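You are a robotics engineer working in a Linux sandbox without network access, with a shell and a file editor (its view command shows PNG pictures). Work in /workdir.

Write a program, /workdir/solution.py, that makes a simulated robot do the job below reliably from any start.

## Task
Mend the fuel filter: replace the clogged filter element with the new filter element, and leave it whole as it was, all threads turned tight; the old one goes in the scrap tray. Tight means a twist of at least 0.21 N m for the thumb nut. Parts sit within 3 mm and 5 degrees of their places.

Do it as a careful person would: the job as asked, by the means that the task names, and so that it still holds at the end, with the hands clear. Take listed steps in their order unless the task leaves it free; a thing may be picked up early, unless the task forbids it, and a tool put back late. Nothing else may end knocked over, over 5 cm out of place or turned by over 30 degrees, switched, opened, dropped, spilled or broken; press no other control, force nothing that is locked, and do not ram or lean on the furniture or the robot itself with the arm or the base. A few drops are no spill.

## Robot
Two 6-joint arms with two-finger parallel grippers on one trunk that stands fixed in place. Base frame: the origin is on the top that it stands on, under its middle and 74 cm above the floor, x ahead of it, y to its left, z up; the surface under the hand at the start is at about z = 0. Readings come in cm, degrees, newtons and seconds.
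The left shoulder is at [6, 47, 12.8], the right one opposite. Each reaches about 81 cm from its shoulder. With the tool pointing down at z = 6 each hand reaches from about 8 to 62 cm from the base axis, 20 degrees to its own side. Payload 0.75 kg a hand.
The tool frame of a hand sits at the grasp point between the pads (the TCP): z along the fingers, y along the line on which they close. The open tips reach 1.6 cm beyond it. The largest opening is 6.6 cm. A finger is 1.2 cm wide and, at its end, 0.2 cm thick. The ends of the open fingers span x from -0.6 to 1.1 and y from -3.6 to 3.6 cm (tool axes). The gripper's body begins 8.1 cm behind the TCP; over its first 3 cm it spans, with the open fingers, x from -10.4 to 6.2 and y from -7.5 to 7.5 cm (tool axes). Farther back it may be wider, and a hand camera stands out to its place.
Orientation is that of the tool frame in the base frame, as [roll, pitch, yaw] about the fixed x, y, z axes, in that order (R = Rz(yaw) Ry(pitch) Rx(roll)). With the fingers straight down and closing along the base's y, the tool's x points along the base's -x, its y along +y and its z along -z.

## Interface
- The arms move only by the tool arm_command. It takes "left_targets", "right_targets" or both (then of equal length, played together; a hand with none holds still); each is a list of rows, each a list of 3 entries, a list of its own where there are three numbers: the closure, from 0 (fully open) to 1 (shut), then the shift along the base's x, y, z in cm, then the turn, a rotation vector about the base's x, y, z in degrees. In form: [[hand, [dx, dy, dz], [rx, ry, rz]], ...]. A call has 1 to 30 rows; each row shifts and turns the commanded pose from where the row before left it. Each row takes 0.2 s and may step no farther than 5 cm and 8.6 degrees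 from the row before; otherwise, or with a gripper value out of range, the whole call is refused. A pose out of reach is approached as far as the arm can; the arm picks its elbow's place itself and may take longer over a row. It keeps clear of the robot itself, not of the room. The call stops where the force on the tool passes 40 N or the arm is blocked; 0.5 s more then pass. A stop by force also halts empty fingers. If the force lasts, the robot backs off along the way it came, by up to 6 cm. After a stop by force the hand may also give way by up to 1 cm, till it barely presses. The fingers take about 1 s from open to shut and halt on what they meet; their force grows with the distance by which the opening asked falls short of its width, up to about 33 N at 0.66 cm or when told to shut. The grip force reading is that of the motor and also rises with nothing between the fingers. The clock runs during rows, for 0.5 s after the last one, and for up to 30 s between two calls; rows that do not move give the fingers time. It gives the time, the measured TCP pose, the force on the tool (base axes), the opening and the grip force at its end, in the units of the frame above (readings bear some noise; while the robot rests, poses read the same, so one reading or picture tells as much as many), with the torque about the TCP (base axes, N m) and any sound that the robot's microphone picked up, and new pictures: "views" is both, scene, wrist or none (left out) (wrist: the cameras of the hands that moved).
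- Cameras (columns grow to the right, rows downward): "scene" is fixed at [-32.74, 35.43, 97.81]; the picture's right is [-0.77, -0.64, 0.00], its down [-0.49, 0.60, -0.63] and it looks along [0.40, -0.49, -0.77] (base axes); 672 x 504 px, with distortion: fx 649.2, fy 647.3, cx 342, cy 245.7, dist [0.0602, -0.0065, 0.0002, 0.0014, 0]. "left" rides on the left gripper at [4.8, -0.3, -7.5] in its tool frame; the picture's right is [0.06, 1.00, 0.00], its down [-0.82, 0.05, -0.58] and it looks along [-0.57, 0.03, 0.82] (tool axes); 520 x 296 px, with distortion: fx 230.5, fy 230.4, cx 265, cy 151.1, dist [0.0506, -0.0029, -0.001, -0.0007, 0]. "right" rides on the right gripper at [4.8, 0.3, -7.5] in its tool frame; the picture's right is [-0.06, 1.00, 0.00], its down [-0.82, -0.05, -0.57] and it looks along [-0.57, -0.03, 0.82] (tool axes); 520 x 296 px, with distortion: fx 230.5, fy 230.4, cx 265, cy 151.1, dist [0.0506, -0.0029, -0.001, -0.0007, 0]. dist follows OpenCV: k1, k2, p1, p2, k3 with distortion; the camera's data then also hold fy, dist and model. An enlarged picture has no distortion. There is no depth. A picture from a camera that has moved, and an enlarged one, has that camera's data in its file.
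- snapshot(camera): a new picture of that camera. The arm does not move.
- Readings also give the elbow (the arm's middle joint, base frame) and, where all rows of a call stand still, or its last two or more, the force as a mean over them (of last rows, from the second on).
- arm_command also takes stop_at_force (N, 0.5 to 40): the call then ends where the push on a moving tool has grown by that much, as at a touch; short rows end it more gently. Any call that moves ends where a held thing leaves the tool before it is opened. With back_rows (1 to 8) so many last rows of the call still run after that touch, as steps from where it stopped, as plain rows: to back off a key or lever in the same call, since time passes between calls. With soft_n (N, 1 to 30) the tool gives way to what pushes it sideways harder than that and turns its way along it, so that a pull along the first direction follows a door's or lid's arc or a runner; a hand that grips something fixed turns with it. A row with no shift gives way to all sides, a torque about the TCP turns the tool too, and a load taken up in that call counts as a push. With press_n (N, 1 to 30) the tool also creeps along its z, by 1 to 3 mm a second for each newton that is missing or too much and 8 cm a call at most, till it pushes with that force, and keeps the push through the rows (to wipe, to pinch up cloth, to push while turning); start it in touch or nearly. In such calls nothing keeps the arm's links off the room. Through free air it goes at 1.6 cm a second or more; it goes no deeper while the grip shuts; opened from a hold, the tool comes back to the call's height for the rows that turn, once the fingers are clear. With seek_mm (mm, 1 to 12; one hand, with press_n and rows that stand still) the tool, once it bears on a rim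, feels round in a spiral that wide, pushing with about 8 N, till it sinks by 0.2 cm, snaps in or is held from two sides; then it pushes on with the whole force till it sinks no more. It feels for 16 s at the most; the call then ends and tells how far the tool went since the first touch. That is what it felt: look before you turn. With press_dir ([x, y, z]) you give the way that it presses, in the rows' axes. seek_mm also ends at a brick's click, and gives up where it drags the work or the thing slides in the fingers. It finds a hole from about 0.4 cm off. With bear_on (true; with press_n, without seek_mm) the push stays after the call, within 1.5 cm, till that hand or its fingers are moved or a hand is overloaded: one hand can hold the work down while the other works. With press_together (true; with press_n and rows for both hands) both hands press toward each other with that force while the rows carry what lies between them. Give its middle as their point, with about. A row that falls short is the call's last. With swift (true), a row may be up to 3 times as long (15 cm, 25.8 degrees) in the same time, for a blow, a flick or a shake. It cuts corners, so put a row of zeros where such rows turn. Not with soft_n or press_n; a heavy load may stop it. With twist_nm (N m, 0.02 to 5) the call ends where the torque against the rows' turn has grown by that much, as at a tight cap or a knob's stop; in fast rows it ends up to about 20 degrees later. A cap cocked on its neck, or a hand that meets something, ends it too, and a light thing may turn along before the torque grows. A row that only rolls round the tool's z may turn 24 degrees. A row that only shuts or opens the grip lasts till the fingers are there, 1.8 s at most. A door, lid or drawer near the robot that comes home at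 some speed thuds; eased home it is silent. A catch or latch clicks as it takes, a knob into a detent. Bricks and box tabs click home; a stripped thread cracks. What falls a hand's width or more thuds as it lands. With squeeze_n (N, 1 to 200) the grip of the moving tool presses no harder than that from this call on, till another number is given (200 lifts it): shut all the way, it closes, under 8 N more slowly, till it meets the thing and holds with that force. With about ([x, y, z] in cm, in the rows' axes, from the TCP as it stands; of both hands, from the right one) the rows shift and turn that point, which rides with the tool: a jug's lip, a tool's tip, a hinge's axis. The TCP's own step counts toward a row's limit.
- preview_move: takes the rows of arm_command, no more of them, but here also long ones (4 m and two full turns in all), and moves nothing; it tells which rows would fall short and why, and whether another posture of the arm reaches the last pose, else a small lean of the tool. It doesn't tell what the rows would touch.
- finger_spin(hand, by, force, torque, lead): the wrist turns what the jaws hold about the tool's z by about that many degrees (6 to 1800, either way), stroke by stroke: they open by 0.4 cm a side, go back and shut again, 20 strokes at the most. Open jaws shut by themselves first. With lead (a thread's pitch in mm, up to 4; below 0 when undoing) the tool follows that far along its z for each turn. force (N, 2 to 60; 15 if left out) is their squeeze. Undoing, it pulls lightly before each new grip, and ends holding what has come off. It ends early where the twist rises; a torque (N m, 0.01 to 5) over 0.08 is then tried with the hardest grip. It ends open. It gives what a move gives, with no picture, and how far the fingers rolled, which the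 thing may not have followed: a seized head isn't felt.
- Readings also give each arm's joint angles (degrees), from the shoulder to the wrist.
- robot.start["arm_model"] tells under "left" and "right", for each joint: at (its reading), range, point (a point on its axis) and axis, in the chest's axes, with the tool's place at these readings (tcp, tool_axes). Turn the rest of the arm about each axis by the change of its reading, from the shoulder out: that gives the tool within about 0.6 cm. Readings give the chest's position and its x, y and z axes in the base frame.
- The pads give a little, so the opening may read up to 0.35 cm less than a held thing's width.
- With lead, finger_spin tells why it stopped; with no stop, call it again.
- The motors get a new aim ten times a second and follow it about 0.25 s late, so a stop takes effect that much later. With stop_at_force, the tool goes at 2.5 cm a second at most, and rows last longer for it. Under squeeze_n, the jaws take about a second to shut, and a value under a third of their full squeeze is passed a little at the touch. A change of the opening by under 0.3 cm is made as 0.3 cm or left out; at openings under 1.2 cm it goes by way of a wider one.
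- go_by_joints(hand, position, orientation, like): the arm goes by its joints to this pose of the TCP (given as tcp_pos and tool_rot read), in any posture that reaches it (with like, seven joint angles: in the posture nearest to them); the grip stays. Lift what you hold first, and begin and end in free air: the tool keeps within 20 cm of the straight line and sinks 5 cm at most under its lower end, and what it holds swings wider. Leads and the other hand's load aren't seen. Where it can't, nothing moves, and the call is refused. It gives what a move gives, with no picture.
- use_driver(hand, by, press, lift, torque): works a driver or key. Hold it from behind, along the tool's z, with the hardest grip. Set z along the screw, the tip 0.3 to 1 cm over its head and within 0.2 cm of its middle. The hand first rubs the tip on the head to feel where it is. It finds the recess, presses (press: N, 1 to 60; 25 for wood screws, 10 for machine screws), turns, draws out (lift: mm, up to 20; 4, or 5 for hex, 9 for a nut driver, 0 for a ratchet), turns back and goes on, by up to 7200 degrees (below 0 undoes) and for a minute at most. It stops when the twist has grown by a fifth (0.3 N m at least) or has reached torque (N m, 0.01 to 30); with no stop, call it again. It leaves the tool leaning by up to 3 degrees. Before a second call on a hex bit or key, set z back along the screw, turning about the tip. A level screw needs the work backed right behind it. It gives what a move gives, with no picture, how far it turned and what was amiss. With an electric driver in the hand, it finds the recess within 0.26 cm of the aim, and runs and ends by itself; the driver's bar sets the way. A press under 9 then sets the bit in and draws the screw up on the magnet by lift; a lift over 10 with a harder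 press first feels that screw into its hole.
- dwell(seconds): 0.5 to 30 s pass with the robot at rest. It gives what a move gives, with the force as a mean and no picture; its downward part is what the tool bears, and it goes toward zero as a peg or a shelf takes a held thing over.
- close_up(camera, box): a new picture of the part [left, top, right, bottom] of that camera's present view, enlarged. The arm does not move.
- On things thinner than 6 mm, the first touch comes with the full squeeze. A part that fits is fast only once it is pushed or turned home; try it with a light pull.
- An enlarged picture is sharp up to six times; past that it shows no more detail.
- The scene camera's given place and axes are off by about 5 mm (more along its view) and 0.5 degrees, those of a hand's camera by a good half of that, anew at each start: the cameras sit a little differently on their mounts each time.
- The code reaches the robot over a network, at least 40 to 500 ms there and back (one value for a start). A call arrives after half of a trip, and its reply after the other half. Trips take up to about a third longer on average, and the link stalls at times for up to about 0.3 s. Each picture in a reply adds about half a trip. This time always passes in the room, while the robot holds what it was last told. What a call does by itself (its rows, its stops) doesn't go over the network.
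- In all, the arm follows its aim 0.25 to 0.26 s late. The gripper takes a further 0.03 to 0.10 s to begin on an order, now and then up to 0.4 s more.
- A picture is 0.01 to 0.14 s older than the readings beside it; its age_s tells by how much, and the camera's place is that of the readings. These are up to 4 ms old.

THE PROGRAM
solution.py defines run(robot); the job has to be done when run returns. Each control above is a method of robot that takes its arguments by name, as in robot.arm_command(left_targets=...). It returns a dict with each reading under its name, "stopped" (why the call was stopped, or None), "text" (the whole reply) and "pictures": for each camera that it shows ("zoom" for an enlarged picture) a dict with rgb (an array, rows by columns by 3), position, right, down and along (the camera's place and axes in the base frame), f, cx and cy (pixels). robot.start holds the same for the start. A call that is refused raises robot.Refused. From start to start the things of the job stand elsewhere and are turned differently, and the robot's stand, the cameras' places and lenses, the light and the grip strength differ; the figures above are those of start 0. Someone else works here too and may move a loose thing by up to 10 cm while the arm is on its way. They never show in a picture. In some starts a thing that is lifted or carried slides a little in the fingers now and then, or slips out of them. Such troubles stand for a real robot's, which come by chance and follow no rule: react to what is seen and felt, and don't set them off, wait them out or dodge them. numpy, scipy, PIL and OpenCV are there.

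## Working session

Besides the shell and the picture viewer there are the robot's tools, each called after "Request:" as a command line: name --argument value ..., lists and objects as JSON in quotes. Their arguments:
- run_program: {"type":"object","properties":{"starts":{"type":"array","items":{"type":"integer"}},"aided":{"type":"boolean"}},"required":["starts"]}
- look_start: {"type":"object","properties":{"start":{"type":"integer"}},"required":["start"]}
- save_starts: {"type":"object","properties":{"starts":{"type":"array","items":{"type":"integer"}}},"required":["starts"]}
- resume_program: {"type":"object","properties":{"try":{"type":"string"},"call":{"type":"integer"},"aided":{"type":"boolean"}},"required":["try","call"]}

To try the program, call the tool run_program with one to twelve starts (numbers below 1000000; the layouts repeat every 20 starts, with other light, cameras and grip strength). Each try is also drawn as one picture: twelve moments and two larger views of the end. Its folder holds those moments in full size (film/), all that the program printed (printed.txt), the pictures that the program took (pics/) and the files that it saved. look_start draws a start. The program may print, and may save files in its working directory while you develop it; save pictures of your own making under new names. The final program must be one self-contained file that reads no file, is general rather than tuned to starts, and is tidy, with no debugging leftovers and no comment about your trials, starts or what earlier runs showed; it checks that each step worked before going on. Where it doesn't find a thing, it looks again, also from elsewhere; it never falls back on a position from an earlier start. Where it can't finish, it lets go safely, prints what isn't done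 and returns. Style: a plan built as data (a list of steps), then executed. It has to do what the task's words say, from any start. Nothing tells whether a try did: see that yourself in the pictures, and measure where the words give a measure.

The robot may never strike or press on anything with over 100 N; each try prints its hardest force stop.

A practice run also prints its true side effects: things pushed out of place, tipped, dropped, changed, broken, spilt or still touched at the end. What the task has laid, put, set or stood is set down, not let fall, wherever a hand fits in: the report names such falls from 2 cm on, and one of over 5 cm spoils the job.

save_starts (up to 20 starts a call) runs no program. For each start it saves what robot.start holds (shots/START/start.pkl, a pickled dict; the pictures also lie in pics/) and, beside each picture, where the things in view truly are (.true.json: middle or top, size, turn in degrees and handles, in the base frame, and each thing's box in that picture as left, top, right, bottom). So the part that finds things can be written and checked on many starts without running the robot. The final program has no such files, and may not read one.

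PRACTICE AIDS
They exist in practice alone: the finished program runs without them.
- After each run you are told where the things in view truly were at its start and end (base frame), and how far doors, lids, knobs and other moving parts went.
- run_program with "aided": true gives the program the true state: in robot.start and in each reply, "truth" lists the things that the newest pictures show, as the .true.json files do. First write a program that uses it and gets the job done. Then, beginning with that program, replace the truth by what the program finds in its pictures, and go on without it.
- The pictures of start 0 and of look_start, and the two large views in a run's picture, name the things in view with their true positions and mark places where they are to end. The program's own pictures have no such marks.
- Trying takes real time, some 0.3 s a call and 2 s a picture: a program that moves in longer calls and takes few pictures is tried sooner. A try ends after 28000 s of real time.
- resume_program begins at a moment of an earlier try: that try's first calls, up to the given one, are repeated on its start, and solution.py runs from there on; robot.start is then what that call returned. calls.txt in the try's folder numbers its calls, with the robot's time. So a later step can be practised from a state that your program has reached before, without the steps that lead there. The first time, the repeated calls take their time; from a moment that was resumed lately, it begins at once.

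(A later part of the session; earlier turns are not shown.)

View /workdir/pics/mont0.png

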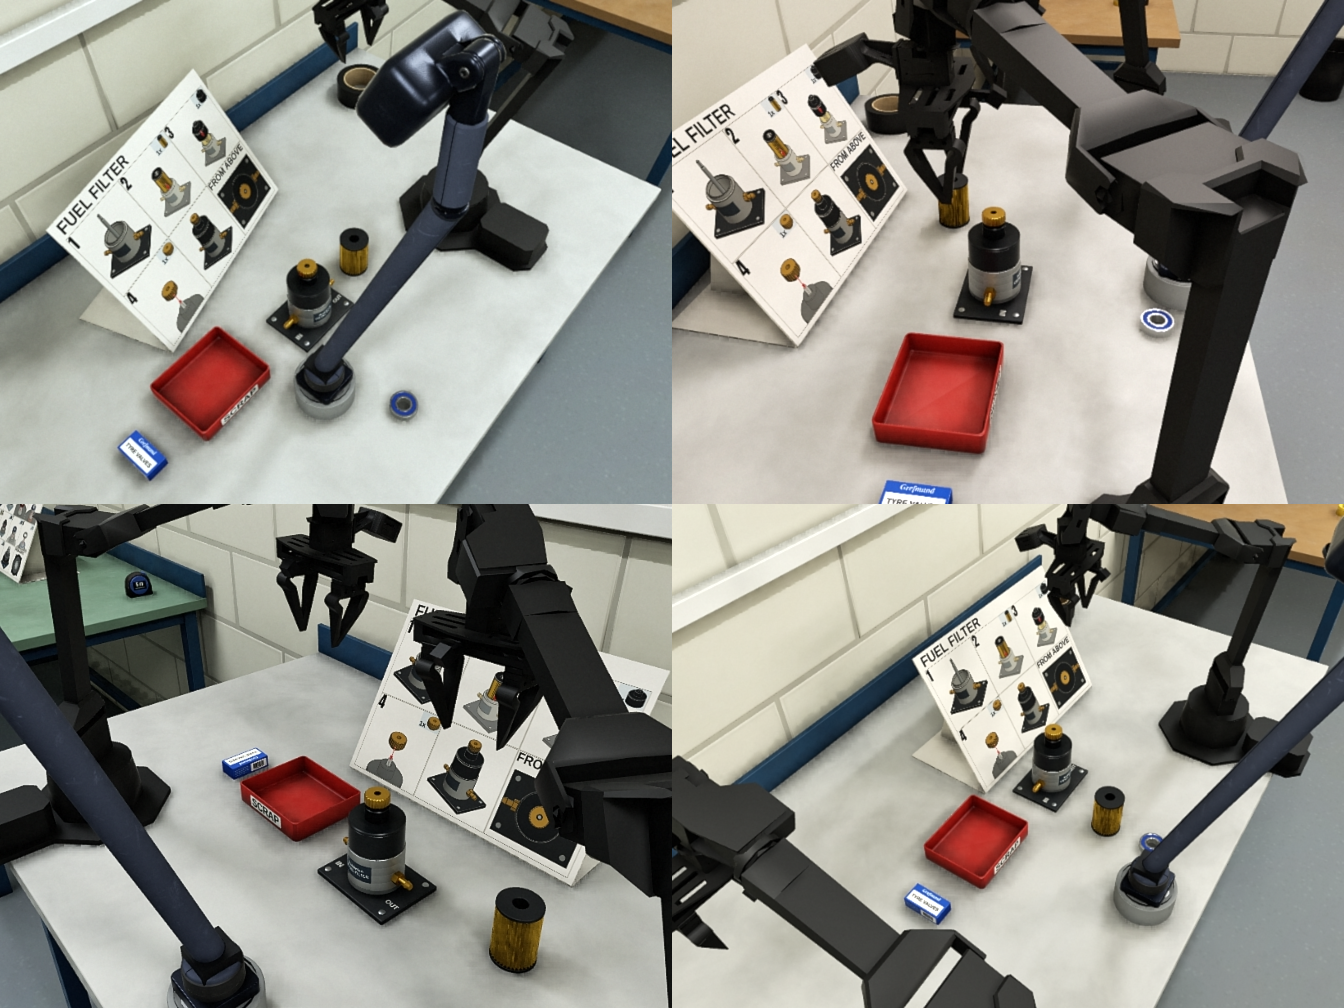

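View /workdir/pics/mont4.png

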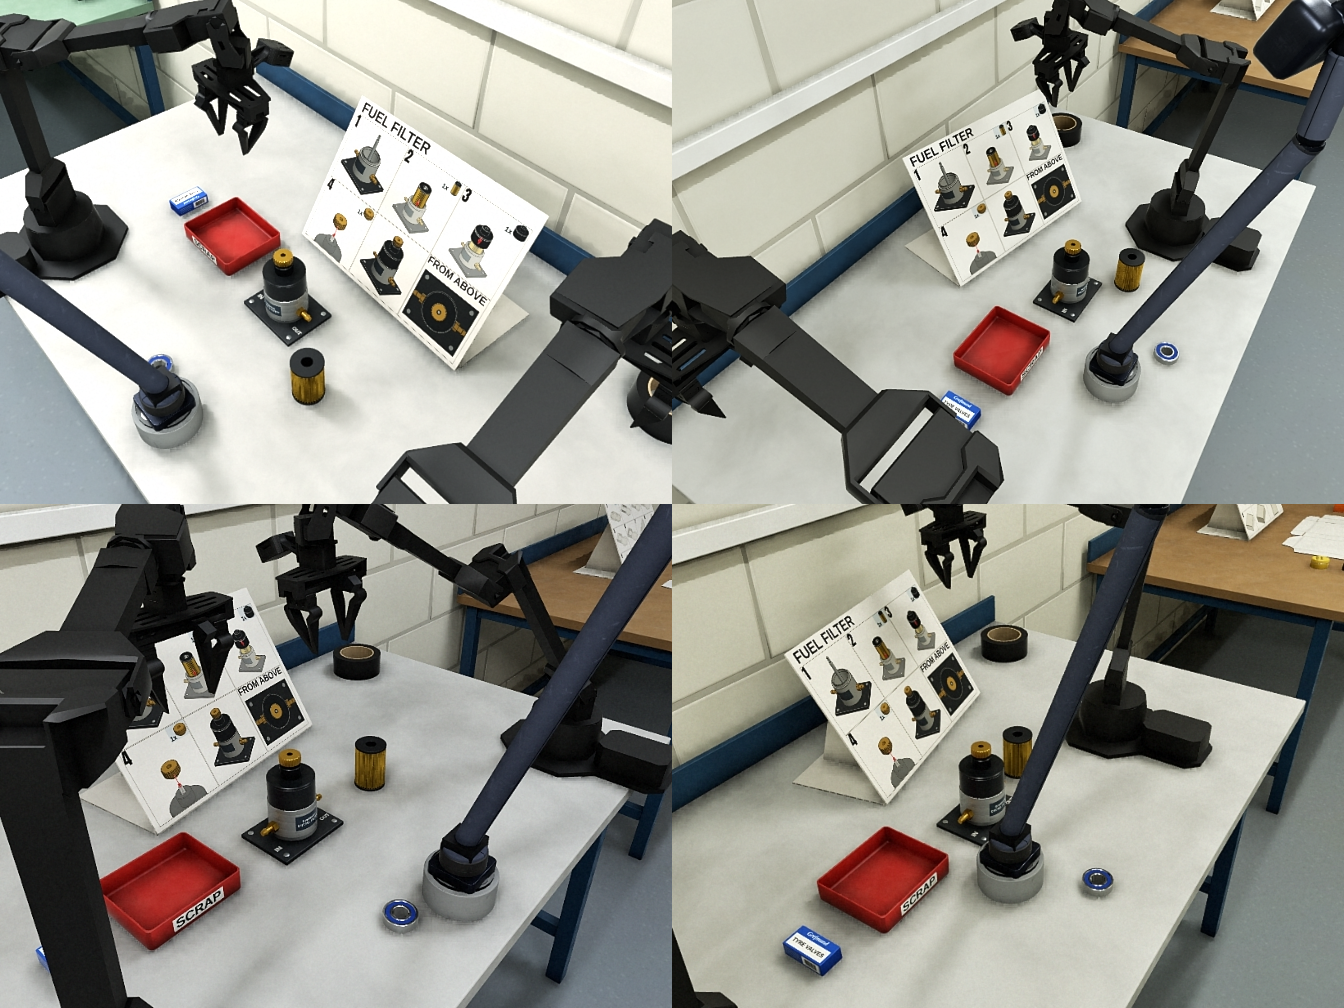

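View /workdir/pics/mont8.png

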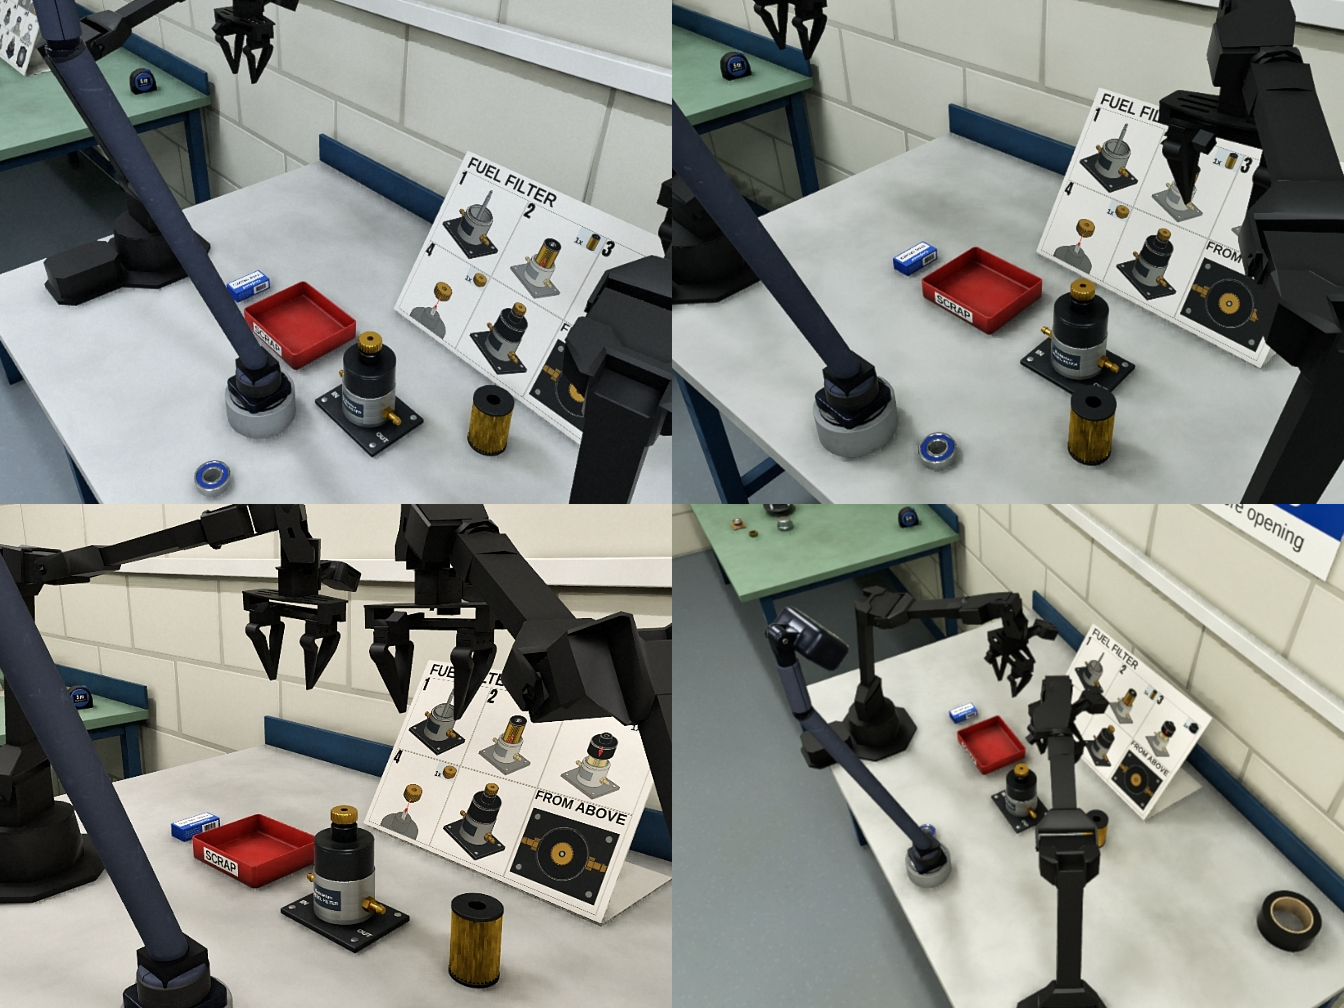

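View /workdir/pics/mont12.png

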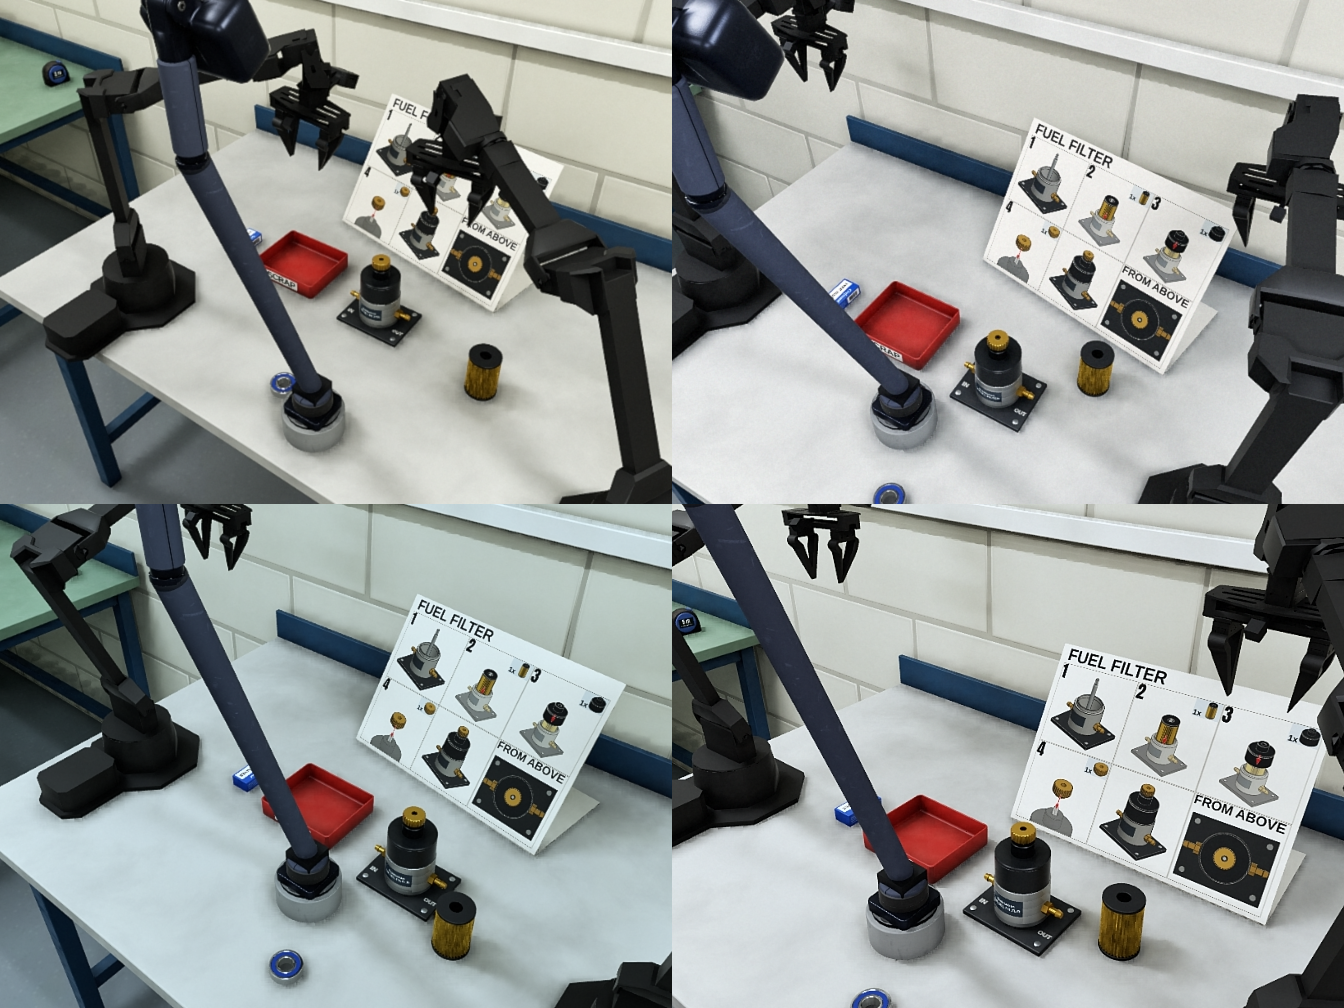

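View /workdir/pics/mont16.png

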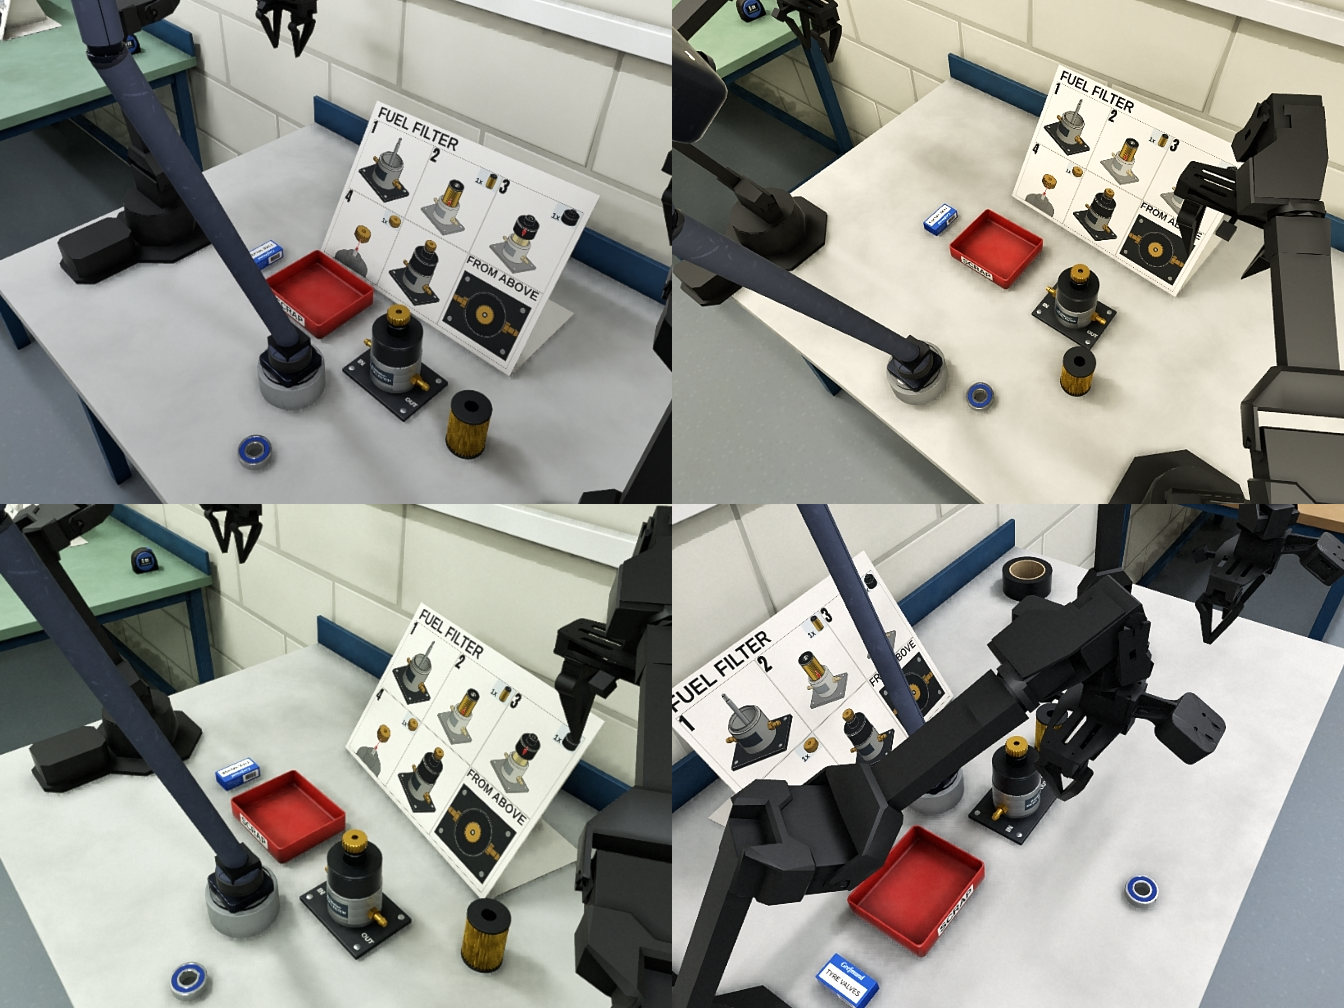

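```bash
cd /workdir; python3 -c "
import pickle,json
for i in range(20):
    s=pickle.load(open(f'shots/{i}/start.pkl','rb'))
    T={}
    for c in ['scene','left','right']:
        for t in json.load(open(f'shots/{i}/pics/000_{c}.true.json'))['things']: T.setdefault(t['name'],t)
    p=s['pictures']['scene']
    print(i,'L',s['left_tcp_pos'],'R',s['right_tcp_pos'],'cam',p['position'],p['f'],'sh',s['arm_model']['left']['point'][1],s['chest position'])
    for n,t in T.items(): print('    ',n[:14],t.get('centre',t.get('top')),t['size'],t['yaw'],end=';')
    print()
"

```

```text
0 L [29.98, 46.94, 32.4] R [27.98, -41.81, 32.4] cam [-32.74  35.43  97.81] 649.2 sh [6.0, 47.0, 0.0] [0.0, 0.01, 12.8]
     new filter ele [12.9, -23.5, 4.1] [5.4, 5.4, 8.2] -125.0;     filter cover [12.0, -10.0, 9.7] [7.4, 7.4, 5.8] -90.0;     thumb nut [12.0, -10.0, 13.5] [3.2, 3.2, 1.8] -90.0;     scrap [15.0, 11.0, 0.4] [14.4, 12.4] -90.0;     duct tape [44.0, -65.0, 2.4] [11.5, 11.5, 4.8] -30.0;     valve pack [14.4, 26.0, 1.1] [7.0, 3.6, 2.2] 180.0;     leaflet [40.3, -6.0, 13.3] [42.0, 19.3, 26.5] -72.0;
1 L [28.59, 20.94, 29.26] R [27.75, -7.68, 29.07] cam [14.48 77.9  62.06] 636.8 sh [6.0, 47.0, 0.0] [0.01, -0.01, 12.8]
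     new filter ele [37.2, -13.5, 4.1] [5.4, 5.4, 8.2] -56.0;     filter cover [27.0, 5.0, 9.7] [7.4, 7.4, 5.8] -90.0;     thumb nut [27.0, 5.0, 13.5] [3.2, 3.2, 1.8] -90.0;     scrap [30.0, 26.0, 0.4] [14.4, 12.4] -90.0;     scrap tray [30.0, 26.0, 1.8] [15.0, 13.0, 3.5] -90.0;     valve pack [29.4, 41.0, 1.1] [7.0, 3.6, 2.2] 180.0;     leaflet [59.1, -1.4, 13.3] [42.0, 19.3, 26.5] -94.0;     ball bearing [3.4, 9.0, 0.7] [4.7, 4.7, 1.4] -97.0;
2 L [29.83, 19.21, 31.53] R [27.87, -7.25, 29.13] cam [-20.09 -45.03  60.83] 670.1 sh [6.0, 47.0, 0.0] [0.0, 0.01, 12.79]
     new filter ele [30.6, -14.7, 4.1] [5.4, 5.4, 8.2] -28.0;     filter cover [27.0, 5.0, 9.7] [7.4, 7.4, 5.8] -90.0;     thumb nut [27.0, 5.0, 13.5] [3.2, 3.2, 1.8] -90.0;     scrap [30.0, 26.0, 0.4] [14.4, 12.4] -90.0;     scrap tray [30.0, 26.0, 1.8] [15.0, 13.0, 3.5] -90.0;     leaflet [54.0, 9.1, 13.3] [42.0, 19.3, 26.5] -86.0;     valve pack [29.4, 41.0, 1.1] [7.0, 3.6, 2.2] 180.0;
3 L [30.04, 47.01, 32.43] R [31.07, -28.08, 31.73] cam [-15.21  63.14  93.62] 641.6 sh [6.0, 47.0, 0.0] [0.01, -0.01, 12.81]
     new filter ele [12.7, -10.9, 4.1] [5.4, 5.4, 8.2] 139.0;     filter cover [27.0, -15.0, 9.7] [7.4, 7.4, 5.8] -90.0;     thumb nut [27.0, -15.0, 13.5] [3.2, 3.2, 1.8] -90.0;     scrap [30.0, 6.0, 0.4] [14.4, 12.4] -90.0;     leaflet [45.0, -26.3, 13.3] [42.0, 19.3, 26.5] -92.0;     valve pack [29.4, 21.0, 1.1] [7.0, 3.6, 2.2] 180.0;
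4 L [29.5, 19.62, 29.24] R [30.02, -47.04, 32.43] cam [-15.39 -55.98  91.32] 646.9 sh [6.0, 47.0, 0.0] [-0.02, -0.01, 12.8]
     new filter ele [19.2, -10.4, 4.1] [5.4, 5.4, 8.2] -13.0;     filter cover [27.0, 5.0, 9.7] [7.4, 7.4, 5.8] -90.0;     thumb nut [27.0, 5.0, 13.5] [3.2, 3.2, 1.8] -90.0;     scrap [30.0, 26.0, 0.4] [14.4, 12.4] -90.0;     scrap tray [30.0, 26.0, 1.8] [15.0, 13.0, 3.5] -90.0;     valve pack [29.4, 41.0, 1.1] [7.0, 3.6, 2.2] 180.0;     leaflet [50.0, -3.0, 13.3] [42.0, 19.3, 26.5] -92.0;     ball bearing [3.4, 9.0, 0.7] [4.7, 4.7, 1.4] -97.0;     duct tape [59.0, -50.0, 2.4] [11.5, 11.5, 4.8] -30.0;
5 L [30.04, 46.91, 32.44] R [33.06, -36.99, 32.93] cam [-18.53  63.69  91.43] 580.0 sh [6.0, 47.0, 0.0] [0.0, -0.0, 12.8]
     new filter ele [7.7, -24.8, 4.1] [5.4, 5.4, 8.2] -128.0;     filter cover [17.0, -15.0, 9.7] [7.4, 7.4, 5.8] -90.0;     thumb nut [17.0, -15.0, 13.5] [3.2, 3.2, 1.8] -90.0;     scrap [20.0, 6.0, 0.4] [14.4, 12.4] -90.0;     leaflet [42.8, -26.3, 13.3] [42.0, 19.3, 26.5] -101.0;     valve pack [19.4, 21.0, 1.1] [7.0, 3.6, 2.2] 180.0;
6 L [29.59, 19.5, 29.2] R [28.38, -4.89, 29.12] cam [-28.06  57.7   61.65] 607.0 sh [6.0, 47.0, 0.0] [-0.01, -0.01, 12.79]
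     new filter ele [26.2, -13.5, 4.1] [5.4, 5.4, 8.2] 47.0;     filter cover [27.0, 5.0, 9.7] [7.4, 7.4, 5.8] -90.0;     thumb nut [27.0, 5.0, 13.5] [3.2, 3.2, 1.8] -90.0;     scrap [30.0, 26.0, 0.4] [14.4, 12.4] -90.0;     scrap tray [30.0, 26.0, 1.8] [15.0, 13.0, 3.5] -90.0;     leaflet [54.5, 0.1, 13.3] [42.0, 19.3, 26.5] -82.0;     valve pack [29.4, 41.0, 1.1] [7.0, 3.6, 2.2] 180.0;     ball bearing [3.4, 9.0, 0.7] [4.7, 4.7, 1.4] -97.0;
7 L [39.61, 46.92, 28.59] R [36.38, -37.91, 29.32] cam [-41.11  62.46  74.76] 682.3 sh [6.0, 47.0, 0.0] [0.01, 0.02, 12.8]
     new filter ele [14.3, -24.4, 4.1] [5.4, 5.4, 8.2] -136.0;     filter cover [12.0, -10.0, 9.7] [7.4, 7.4, 5.8] -90.0;     thumb nut [12.0, -10.0, 13.5] [3.2, 3.2, 1.8] -90.0;     scrap [15.0, 11.0, 0.4] [14.4, 12.4] -90.0;     leaflet [41.5, -21.7, 13.3] [42.0, 19.3, 26.5] -77.0;     duct tape [44.0, -65.0, 2.4] [11.5, 11.5, 4.8] -30.0;     valve pack [14.4, 26.0, 1.1] [7.0, 3.6, 2.2] 180.0;
8 L [30.01, 46.96, 32.4] R [33.14, -40.63, 31.39] cam [-33.98 -61.86  75.87] 682.3 sh [6.0, 47.0, 0.0] [-0.0, -0.0, 12.79]
     new filter ele [21.5, -24.3, 4.1] [5.4, 5.4, 8.2] 32.0;     filter cover [12.0, -10.0, 9.7] [7.4, 7.4, 5.8] -90.0;     thumb nut [12.0, -10.0, 13.5] [3.2, 3.2, 1.8] -90.0;     scrap [15.0, 11.0, 0.4] [14.4, 12.4] -90.0;     leaflet [40.4, -16.1, 13.3] [42.0, 19.3, 26.5] -90.0;     duct tape [44.0, -65.0, 2.4] [11.5, 11.5, 4.8] -30.0;     valve pack [14.4, 26.0, 1.1] [7.0, 3.6, 2.2] 180.0;
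9 L [29.98, 46.93, 32.36] R [29.58, -29.64, 31.83] cam [-33.39 -53.58  68.58] 682.3 sh [6.0, 47.0, 0.0] [0.0, -0.01, 12.79]
     new filter ele [16.3, -24.6, 4.1] [5.4, 5.4, 8.2] 92.0;     filter cover [27.0, -15.0, 9.7] [7.4, 7.4, 5.8] -90.0;     thumb nut [27.0, -15.0, 13.5] [3.2, 3.2, 1.8] -90.0;     scrap [30.0, 6.0, 0.4] [14.4, 12.4] -90.0;     leaflet [53.7, -14.4, 13.3] [42.0, 19.3, 26.5] -93.0;     valve pack [29.4, 21.0, 1.1] [7.0, 3.6, 2.2] 180.0;     ball bearing [3.4, -11.0, 0.7] [4.7, 4.7, 1.4] -97.0;
10 L [30.38, 18.23, 29.22] R [28.21, -5.73, 29.11] cam [-27.   -47.1   43.45] 669.4 sh [6.0, 47.0, 0.0] [-0.01, 0.01, 12.8]
     new filter ele [28.4, -13.1, 4.1] [5.4, 5.4, 8.2] 99.0;     filter cover [27.0, 5.0, 9.7] [7.4, 7.4, 5.8] -90.0;     thumb nut [27.0, 5.0, 13.5] [3.2, 3.2, 1.8] -90.0;     scrap [30.0, 26.0, 0.4] [14.4, 12.4] -90.0;     scrap tray [30.0, 26.0, 1.8] [15.0, 13.0, 3.5] -90.0;     valve pack [29.4, 41.0, 1.1] [7.0, 3.6, 2.2] 180.0;     leaflet [58.3, 1.5, 13.3] [42.0, 19.3, 26.5] -95.0;
11 L [31.04, 17.06, 29.21] R [27.72, -7.87, 29.08] cam [-25.81 -85.09 131.95] 682.3 sh [6.0, 47.0, 0.0] [-0.01, 0.01, 12.8]
     new filter ele [36.9, -11.9, 4.1] [5.4, 5.4, 8.2] 90.0;     filter cover [27.0, 5.0, 9.7] [7.4, 7.4, 5.8] -90.0;     thumb nut [27.0, 5.0, 13.5] [3.2, 3.2, 1.8] -90.0;     scrap [30.0, 26.0, 0.4] [14.4, 12.4] -90.0;     scrap tray [30.0, 26.0, 1.8] [15.0, 13.0, 3.5] -90.0;     leaflet [58.4, 8.2, 13.3] [42.0, 19.3, 26.5] -86.0;     valve pack [29.4, 41.0, 1.1] [7.0, 3.6, 2.2] 180.0;     ball bearing [3.4, 9.0, 0.7] [4.7, 4.7, 1.4] -97.0;
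12 L [28.15, 21.53, 29.27] R [27.93, -7.03, 29.13] cam [-54.62 -44.59  90.3 ] 682.3 sh [6.0, 47.0, 0.0] [-0.01, -0.02, 12.81]
     new filter ele [22.3, -18.3, 4.1] [5.4, 5.4, 8.2] -85.0;     filter cover [27.0, 5.0, 9.7] [7.4, 7.4, 5.8] -90.0;     thumb nut [27.0, 5.0, 13.5] [3.2, 3.2, 1.8] -90.0;     scrap [30.0, 26.0, 0.4] [14.4, 12.4] -90.0;     scrap tray [30.0, 26.0, 1.8] [15.0, 13.0, 3.5] -90.0;     valve pack [29.4, 41.0, 1.1] [7.0, 3.6, 2.2] 180.0;     leaflet [54.0, 6.6, 13.3] [42.0, 19.3, 26.5] -101.0;     ball bearing [3.4, 9.0, 0.7] [4.7, 4.7, 1.4] -97.0;
13 L [39.62, 46.87, 28.77] R [35.66, -40.54, 29.41] cam [-38.86 -41.3   89.37] 629.8 sh [6.0, 47.0, 0.0] [0.01, -0.0, 12.8]
     new filter ele [21.4, -22.8, 4.1] [5.4, 5.4, 8.2] 126.0;     filter cover [12.0, -10.0, 9.7] [7.4, 7.4, 5.8] -90.0;     thumb nut [12.0, -10.0, 13.5] [3.2, 3.2, 1.8] -90.0;     scrap [15.0, 11.0, 0.4] [14.4, 12.4] -90.0;     leaflet [42.2, -13.7, 13.3] [42.0, 19.3, 26.5] -102.0;     duct tape [44.0, -65.0, 2.4] [11.5, 11.5, 4.8] -30.0;     valve pack [14.4, 26.0, 1.1] [7.0, 3.6, 2.2] 180.0;
14 L [29.98, 46.91, 32.38] R [27.96, -43.02, 35.14] cam [-49.83 -46.7   81.64] 682.3 sh [6.0, 47.0, 0.0] [0.01, 0.0, 12.81]
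     new filter ele [6.1, -21.2, 4.1] [5.4, 5.4, 8.2] 93.0;     filter cover [12.0, -10.0, 9.7] [7.4, 7.4, 5.8] -90.0;     thumb nut [12.0, -10.0, 13.5] [3.2, 3.2, 1.8] -90.0;     scrap [15.0, 11.0, 0.4] [14.4, 12.4] -90.0;     valve pack [14.4, 26.0, 1.1] [7.0, 3.6, 2.2] 180.0;     duct tape [44.0, -65.0, 2.4] [11.5, 11.5, 4.8] -30.0;
15 L [30.04, 47.14, 34.04] R [27.11, -31.9, 34.53] cam [-45.35 -52.29  66.27] 682.3 sh [6.0, 47.0, 0.0] [0.01, 0.01, 12.8]
     new filter ele [15.2, -23.4, 4.1] [5.4, 5.4, 8.2] -105.0;     filter cover [12.0, -10.0, 9.7] [7.4, 7.4, 5.8] -90.0;     thumb nut [12.0, -10.0, 13.5] [3.2, 3.2, 1.8] -90.0;     scrap [15.0, 11.0, 0.4] [14.4, 12.4] -90.0;     leaflet [39.0, -15.6, 13.3] [42.0, 19.3, 26.5] -88.0;     valve pack [14.4, 26.0, 1.1] [7.0, 3.6, 2.2] 180.0;
16 L [39.65, 47.05, 28.67] R [35.15, -36.59, 29.32] cam [-37.88 -51.73  78.87] 646.6 sh [6.0, 47.0, 0.0] [-0.0, 0.0, 12.8]
     new filter ele [10.9, -24.4, 4.1] [5.4, 5.4, 8.2] -32.0;     filter cover [12.0, -10.0, 9.7] [7.4, 7.4, 5.8] -90.0;     thumb nut [12.0, -10.0, 13.5] [3.2, 3.2, 1.8] -90.0;     scrap [15.0, 11.0, 0.4] [14.4, 12.4] -90.0;     duct tape [44.0, -65.0, 2.4] [11.5, 11.5, 4.8] -30.0;     leaflet [33.6, -0.6, 13.3] [42.0, 19.3, 26.5] -88.0;     valve pack [14.4, 26.0, 1.1] [7.0, 3.6, 2.2] 180.0;
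17 L [30.03, 47.03, 32.38] R [25.84, -32.99, 34.93] cam [-20.74 -37.64  88.38] 524.0 sh [6.0, 47.0, 0.0] [0.0, 0.0, 12.8]
     new filter ele [15.6, -22.6, 4.1] [5.4, 5.4, 8.2] 147.0;     filter cover [27.0, -15.0, 9.7] [7.4, 7.4, 5.8] -90.0;     thumb nut [27.0, -15.0, 13.5] [3.2, 3.2, 1.8] -90.0;     scrap [30.0, 6.0, 0.4] [14.4, 12.4] -90.0;     valve pack [29.4, 21.0, 1.1] [7.0, 3.6, 2.2] 180.0;
18 L [30.0, 47.04, 32.41] R [26.91, -32.11, 35.29] cam [-25.59 -57.06  73.23] 643.4 sh [6.0, 47.0, 0.0] [-0.01, 0.02, 12.8]
     new filter ele [20.5, -26.0, 4.1] [5.4, 5.4, 8.2] -40.0;     filter cover [12.0, -10.0, 9.7] [7.4, 7.4, 5.8] -90.0;     thumb nut [12.0, -10.0, 13.5] [3.2, 3.2, 1.8] -90.0;     scrap [15.0, 11.0, 0.4] [14.4, 12.4] -90.0;     valve pack [14.4, 26.0, 1.1] [7.0, 3.6, 2.2] 180.0;     leaflet [40.5, -1.3, 13.3] [42.0, 19.3, 26.5] -101.0;
19 L [32.03, 26.99, 29.27] R [28.17, -5.86, 29.07] cam [ 44.05 -44.72  76.89] 591.7 sh [6.0, 47.0, 0.0] [0.01, 0.01, 12.81]
     new filter ele [11.2, 18.9, 4.1] [5.4, 5.4, 8.2] -102.0;     filter cover [13.0, 5.0, 9.7] [7.4, 7.4, 5.8] 90.0;     thumb nut [13.0, 5.0, 13.5] [3.2, 3.2, 1.8] 90.0;     scrap [10.0, -16.0, 0.4] [14.4, 12.4] 90.0;     ball bearing [36.6, 1.0, 0.7] [4.7, 4.7, 1.4] 83.0;     scrap tray [10.0, -16.0, 1.8] [15.0, 13.0, 3.5] 90.0;     valve pack [10.6, -31.0, 1.1] [7.0, 3.6, 2.2] 0.0;
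```

```bash
cd /workdir; cat > solution.py <<'E'
import numpy as np
def run(robot):
    r=robot.close_up(camera="scene", box=[335,135,665,425])
    print(r['text']); print({k:v for k,v in r['pictures']['zoom'].items() if k!='rgb'}, r['pictures']['zoom']['rgb'].shape)
    robot.close_up(camera="scene", box=[360,160,520,280])
    robot.close_up(camera="scene", box=[490,180,660,300])
    robot.close_up(camera="scene", box=[335,250,510,380])
    robot.close_up(camera="scene", box=[280,305,500,470])
    r=robot.close_up(camera="scene", box=[295,310,407,394])
    print(r['text']); print({k:v for k,v in r['pictures']['zoom'].items() if k!='rgb'}, r['pictures']['zoom']['rgb'].shape)
    r=robot.close_up(camera="right", box=[0,0,520,296])
    print(r['text']); print({k:v for k,v in r['pictures']['zoom'].items() if k!='rgb'}, r['pictures']['zoom']['rgb'].shape)
    r=robot.close_up(camera="right", box=[200,50,320,170])
    print(r['text']); print({k:v for k,v in r['pictures']['zoom'].items() if k!='rgb'}, r['pictures']['zoom']['rgb'].shape)
    print(dir(robot))
E
```

```text
(no output)
```

Request:
run_program --starts '[15]' --aided true

```text
start 15: the program ran to its end; ended at 1 s after 8 calls; force stops 0; side effects: none; picture: runs/003_start15/film.png
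truly, at the start (base frame, cm): new filter element middle [15.2, -23.4, 4.1], turned -105.0 degrees; filter cover middle [12.0, -10.0, 9.7], turned -90.0 degrees; thumb nut middle [12.0, -10.0, 13.5], turned -90.0 degrees; scrap top [15.0, 11.0, 0.4], turned -90.0 degrees; leaflet middle [39.0, -15.6, 13.3], turned -88.0 degrees; valve pack middle [14.4, 26.0, 1.1], turned 180.0 degrees
truly, at the end (base frame, cm): new filter element middle [15.2, -23.4, 4.1], turned -105.0 degrees; filter cover middle [12.0, -10.0, 9.7], turned -90.0 degrees; thumb nut middle [12.0, -10.0, 13.5], turned -90.0 degrees; scrap top [15.0, 11.0, 0.4], turned -90.0 degrees; leaflet middle [39.0, -15.6, 13.3], turned -88.0 degrees; valve pack middle [14.4, 26.0, 1.1], turned 180.0 degrees
1.74 times; it has an f, cx and cy of its own
{'position': array([-45.35, -52.29,  66.27]), 'right': array([ 0.6099, -0.7924,  0.    ]), 'down': array([-0.3955, -0.3044, -0.8665]), 'along': array([ 0.6867,  0.5285, -0.4991]), 'f': 1190.0, 'cx': 73.2, 'cy': 193.2, 'age_s': 0.045} (506, 672, 3)
6.01 times; it has an f, cx and cy of its own
{'position': array([-45.35, -52.29,  66.27]), 'right': array([ 0.6099, -0.7924,  0.    ]), 'down': array([-0.3955, -0.3044, -0.8665]), 'along': array([ 0.6867,  0.5285, -0.4991]), 'f': 4097.8, 'cx': 282.1, 'cy': -385.9, 'age_s': 0.045} (506, 672, 3)
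1.02 times; it has an f, cx and cy of its own
{'position': array([ 22.47, -31.5 ,  42.09]), 'right': array([ 0.0591,  0.9982, -0.011 ]), 'down': array([ 0.8231, -0.0425,  0.5662]), 'along': array([ 0.5648, -0.0426, -0.8241]), 'f': 234.4, 'cx': 263.8, 'cy': 150.3, 'age_s': 0.048} (295, 520, 3)
2.48 times; it has an f, cx and cy of its own
{'position': array([ 22.47, -31.5 ,  42.09]), 'right': array([ 0.0591,  0.9982, -0.011 ]), 'down': array([ 0.8231, -0.0425,  0.5662]), 'along': array([ 0.5648, -0.0426, -0.8241]), 'f': 572.2, 'cx': 272.1, 'cy': 248.3, 'age_s': 0.055} (295, 520, 3)
['Refused', '__class__', '__delattr__', '__dict__', '__dir__', '__doc__', '__eq__', '__firstlineno__', '__format__', '__ge__', '__getattr__', '__getattribute__', '__getstate__', '__gt__', '__hash__', '__init__', '__init_subclass__', '__le__', '__lt__', '__module__', '__ne__', '__new__', '__reduce__', '__reduce_ex__', '__repr__', '__setattr__', '__sizeof__', '__static_attributes__', '__str__', '__subclasshook__', '__weakref__', '_answer', '_n', 'start']
```

```bash
cd /workdir; ls -R runs/003_start15; cat runs/003_start15/calls.txt; python3 -c "
from PIL import Image
import glob
fs=sorted(glob.glob('runs/003_start15/pics/*zoom*.png'))
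W=Image.new('RGB',(1344,1012))
for i,f in enumerate([fs[1],fs[2],fs[3],fs[5]]): W.paste(Image.open(f),((i%2)*672,(i//2)*506))
W.save('pics/m.png')"
```

```text
runs/003_start15:
calls.txt
film
film.png
pics
printed.txt
solution.py

runs/003_start15/film:
00_0s.png
01_0s.png
02_0s.png
03_0s.png
04_0s.png
05_0s.png
06_1s.png
07_1s.png
08_1s.png
09_1s.png
10_1s.png
11_1s.png

runs/003_start15/pics:
000_left.json
000_left.png
000_right.json
000_right.png
000_scene.json
000_scene.png
001_zoom.json
001_zoom.png
002_zoom.json
002_zoom.png
003_zoom.json
003_zoom.png
004_zoom.json
004_zoom.png
005_zoom.json
005_zoom.png
006_zoom.json
006_zoom.png
007_zoom.json
007_zoom.png
008_zoom.json
008_zoom.png
1 0.1 s close_up
2 0.2 s close_up
3 0.4 s close_up
4 0.5 s close_up
5 0.7 s close_up
6 0.8 s close_up
7 1.0 s close_up
8 1.1 s close_up
```

View /workdir/pics/m.png

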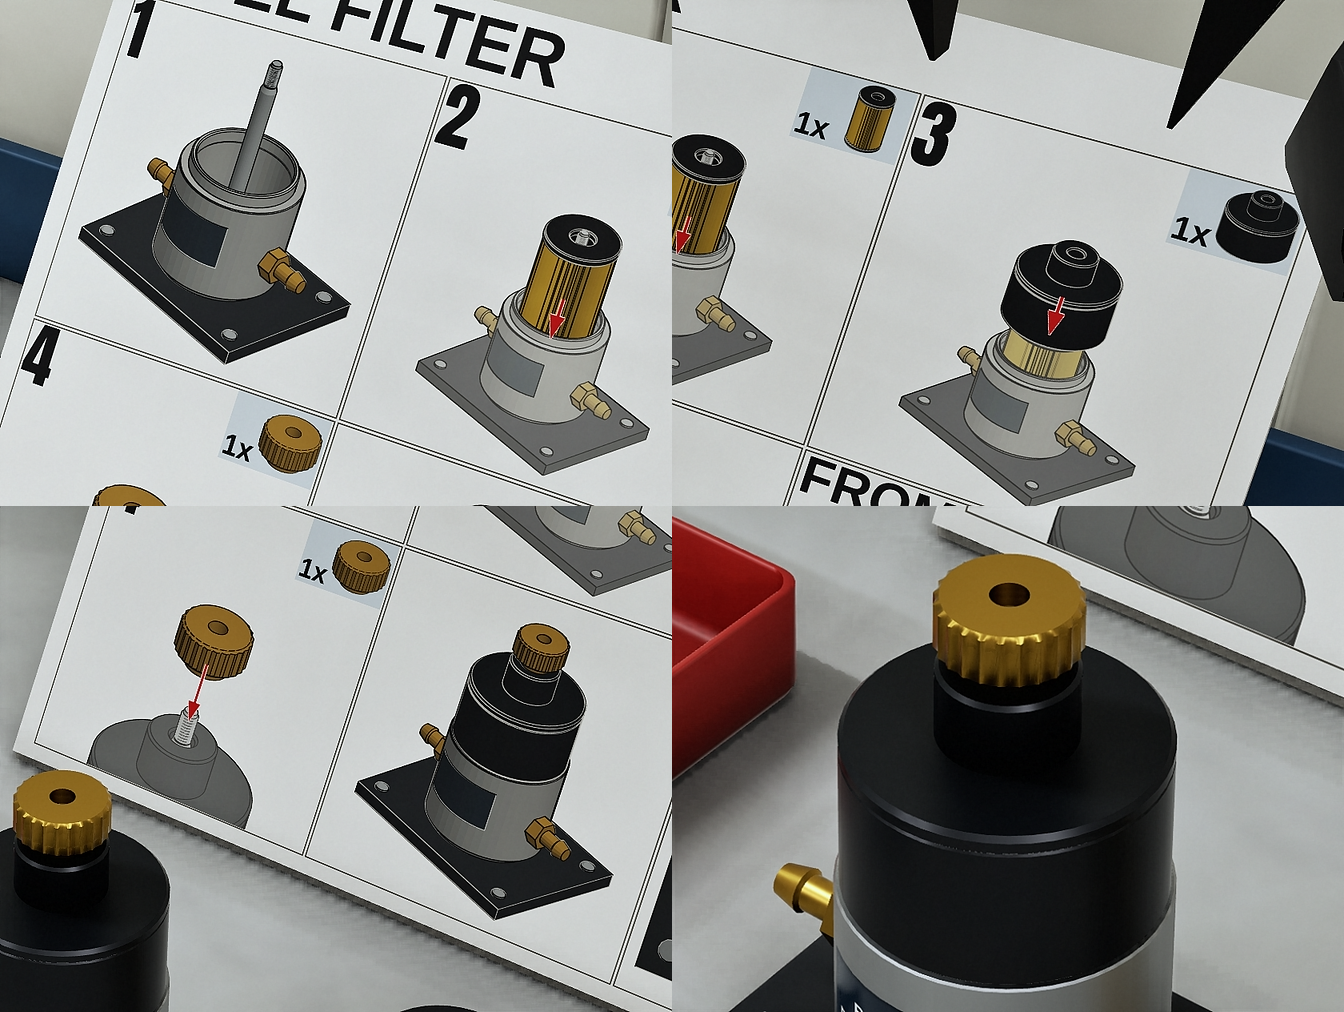

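```bash
cd /workdir; cat > solution.py <<'E'
import numpy as np, os, sys, pickle
from scipy.spatial.transform import Rotation as Rot
def pose(r,h): return np.array(r[h+'_tcp_pos']), Rot.from_euler('xyz',r[h+'_tool_rot'],degrees=True)
def run(robot):
    print(os.getcwd(), os.listdir('.'), os.path.exists('/workdir/shots'), os.cpu_count())
    r=robot.start; h='right'
    print(r['truth'])
    def show(r): print(r['clock'], r[h+'_tcp_pos'], r[h+'_tool_rot'], r[h+'_contact_force'], r[h+'_moment'], r[h+'_joint angles'], r['stopped'])
    p,R=pose(r,h)
    tgt=np.array([12,-10,25.]); yaw=np.degrees(np.arctan2(37,6))
    Rt=Rot.from_euler('xyz',[180,0,180+yaw],degrees=True)
    n=20
    dv=(Rt*R.inv()).as_rotvec(degrees=True)/n
    rows=[[0,list((tgt-p)/n),list(dv)]]*n
    print(robot.preview_move(right_targets=rows))
    r=robot.arm_command(right_targets=rows,views='both'); print(r['text']); print(r.keys()); print(r['truth']); show(r)
    r=robot.arm_command(right_targets=[[0,[0,0,0],[0,0,0]]]*3); show(r)
    r=robot.dwell(seconds=1); show(r)
    for d in ([0.1,0,0],[0.1,0,0],[0.1,0,0],[0.1,0,0],[0.1,0,0],[-0.1,0,0],[-0.1,0,0],[-0.1,0,0],[-0.1,0,0],[-0.1,0,0],[0,0,.2],[0,0,.2],[0,0,.2],[0,0,.2],[0,0,-.2],[0,0,-.2],[0,0,-.2],[0,0,-.2],[0,.2,0],[0,.2,0],[0,.2,0],[0,-.2,0],[0,-.2,0],[0,-.2,0]):
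        r=robot.arm_command(right_targets=[[0,d,[0,0,0]]]); print(d,end=' '); show(r)
    r=robot.arm_command(right_targets=[[0,[0,0,-1],[0,0,0]]]*5,views='both'); show(r)
    r=robot.close_up(camera='right',box=[130,0,390,148]); print(r.keys())
E
```

```text
(no output)
```

Request:
run_program --starts '[0]' --aided true

```text
start 0: the program ran to its end; ended at 28 s after 30 calls; force stops 0; side effects: none; picture: runs/004_start0/film.png
truly, at the start (base frame, cm): new filter element middle [12.9, -23.5, 4.1], turned -125.0 degrees; filter cover middle [12.0, -10.0, 9.7], turned -90.0 degrees; thumb nut middle [12.0, -10.0, 13.5], turned -90.0 degrees; scrap top [15.0, 11.0, 0.4], turned -90.0 degrees; duct tape middle [44.0, -65.0, 2.4], turned -30.0 degrees; valve pack middle [14.4, 26.0, 1.1], turned 180.0 degrees; leaflet middle [40.3, -6.0, 13.3], turned -72.0 degrees
truly, at the end (base frame, cm): new filter element middle [12.9, -23.5, 4.1], turned -125.0 degrees; filter cover middle [12.0, -10.0, 9.7], turned -90.0 degrees; thumb nut middle [12.0, -10.0, 13.5], turned -90.0 degrees; scrap top [15.0, 11.0, 0.4], turned -90.0 degrees; scrap tray middle [15.0, 11.0, 1.8], turned -90.0 degrees; leaflet middle [40.3, -6.0, 13.3], turned -72.0 degrees; ball bearing middle [-11.6, -6.0, 0.7], turned -97.0 degrees; valve pack middle [14.4, 26.0, 1.1], turned 180.0 degrees
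4.6 [12.21, -10.27, 24.69] [179.6, -0.6, -99.5] [-0.5, -1.1, -0.1] [-0.02, 0.01, 0.04] [80.2, 3.1, 0.0, 82.7, 0.4, 94.8, -0.3] None
[-0.1, 0, 0] 15.4 [12.15, -10.19, 24.68] [179.6, -0.4, -99.5] [0.0, -0.6, -0.7] [0.0, -0.02, 0.0] [80.3, 3.1, 0.0, 82.7, 0.4, 94.7, -0.1] None
[0, 0, 0.2] 16.2 [12.13, -10.24, 24.69] [179.6, -0.6, -99.5] [-0.7, -2.0, -1.0] [0.04, 0.0, 0.01] [80.4, 3.1, 0.0, 82.7, 0.4, 94.8, -0.1] None
[0, 0, 0.2] 17.0 [12.11, -10.24, 24.85] [179.6, -0.6, -99.6] [0.1, -2.9, -1.5] [0.04, -0.03, 0.03] [80.4, 3.1, 0.0, 82.3, 0.4, 95.2, -0.1] None
[0, 0, 0.2] 17.8 [12.12, -10.23, 25.18] [179.6, -0.5, -99.5] [-0.3, -2.6, -2.0] [0.03, -0.02, 0.05] [80.4, 3.1, 0.0, 81.7, 0.4, 95.7, -0.1] None
[0, 0, 0.2] 18.6 [12.1, -10.27, 25.35] [179.6, -0.5, -99.6] [-0.8, -2.5, -1.8] [0.0, -0.05, 0.03] [80.4, 3.1, 0.0, 81.4, 0.4, 96.1, -0.1] None
[0, 0, -0.2] 19.4 [12.1, -10.22, 25.35] [179.6, -0.4, -99.6] [0.7, -0.8, 0.1] [-0.07, -0.01, 0.04] [80.4, 3.1, 0.0, 81.4, 0.4, 96.0, -0.1] None
[0, 0, -0.2] 20.2 [12.09, -10.13, 25.36] [179.6, -0.2, -99.6] [0.7, 0.2, 0.4] [-0.02, 0.0, 0.02] [80.4, 3.1, 0.0, 81.4, 0.4, 95.7, -0.1] None
[0, 0, -0.2] 20.9 [12.12, -10.03, 25.34] [179.6, 0.2, -99.6] [0.1, 0.4, 1.1] [-0.04, 0.0, 0.03] [80.4, 3.1, 0.0, 81.4, 0.4, 95.4, -0.1] None
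[0, 0, -0.2] 21.7 [12.11, -10.01, 25.07] [179.6, 0.1, -99.6] [0.9, 0.5, 1.3] [-0.03, 0.0, 0.03] [80.4, 3.1, 0.0, 81.9, 0.4, 95.0, -0.1] None
[0, 0.2, 0] 22.5 [12.16, -9.98, 24.95] [179.6, -0.1, -99.6] [1.0, -0.1, -0.2] [-0.02, 0.0, 0.0] [80.4, 3.3, 0.0, 81.9, 0.4, 94.9, -0.1] None
[0, 0.2, 0] 23.3 [12.13, -9.89, 24.66] [179.6, -0.5, -99.6] [-0.1, -3.1, -0.8] [0.02, 0.0, 0.04] [80.4, 3.8, 0.0, 81.9, 0.4, 94.9, 0.0] None
[0, 0.2, 0] 24.1 [12.17, -9.65, 24.62] [179.6, -0.5, -99.6] [-1.5, -1.9, -1.0] [0.04, -0.02, 0.01] [80.4, 4.2, 0.0, 81.4, 0.4, 95.0, 0.0] None
[0, -0.2, 0] 25.0 [12.15, -9.67, 24.63] [179.6, -0.6, -99.6] [-0.2, -1.7, -0.4] [0.03, -0.01, 0.05] [80.5, 4.2, 0.0, 81.4, 0.4, 95.1, 0.0] None
[0, -0.2, 0] 25.8 [12.15, -9.67, 24.63] [179.6, -0.6, -99.5] [0.9, 1.7, 0.7] [-0.01, -0.02, 0.03] [80.5, 4.2, 0.0, 81.4, 0.4, 95.1, 0.0] None
[0, -0.2, 0] 26.6 [12.11, -9.74, 24.53] [179.6, -0.7, -99.5] [0.9, 3.1, 1.1] [-0.04, -0.03, -0.03] [80.5, 4.2, 0.0, 81.6, 0.4, 95.0, 0.0] None
28.2 [12.16, -9.9, 19.65] [179.6, -0.6, -99.7] [0.6, 1.7, 1.6] [-0.04, 0.0, -0.01] [80.4, 3.8, 0.0, 91.4, 0.4, 85.4, 0.0] None
dict_keys(['stopped', 'text', '2.03 times; it has an f, cx and cy of its own', 'truth', 'pictures'])
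```

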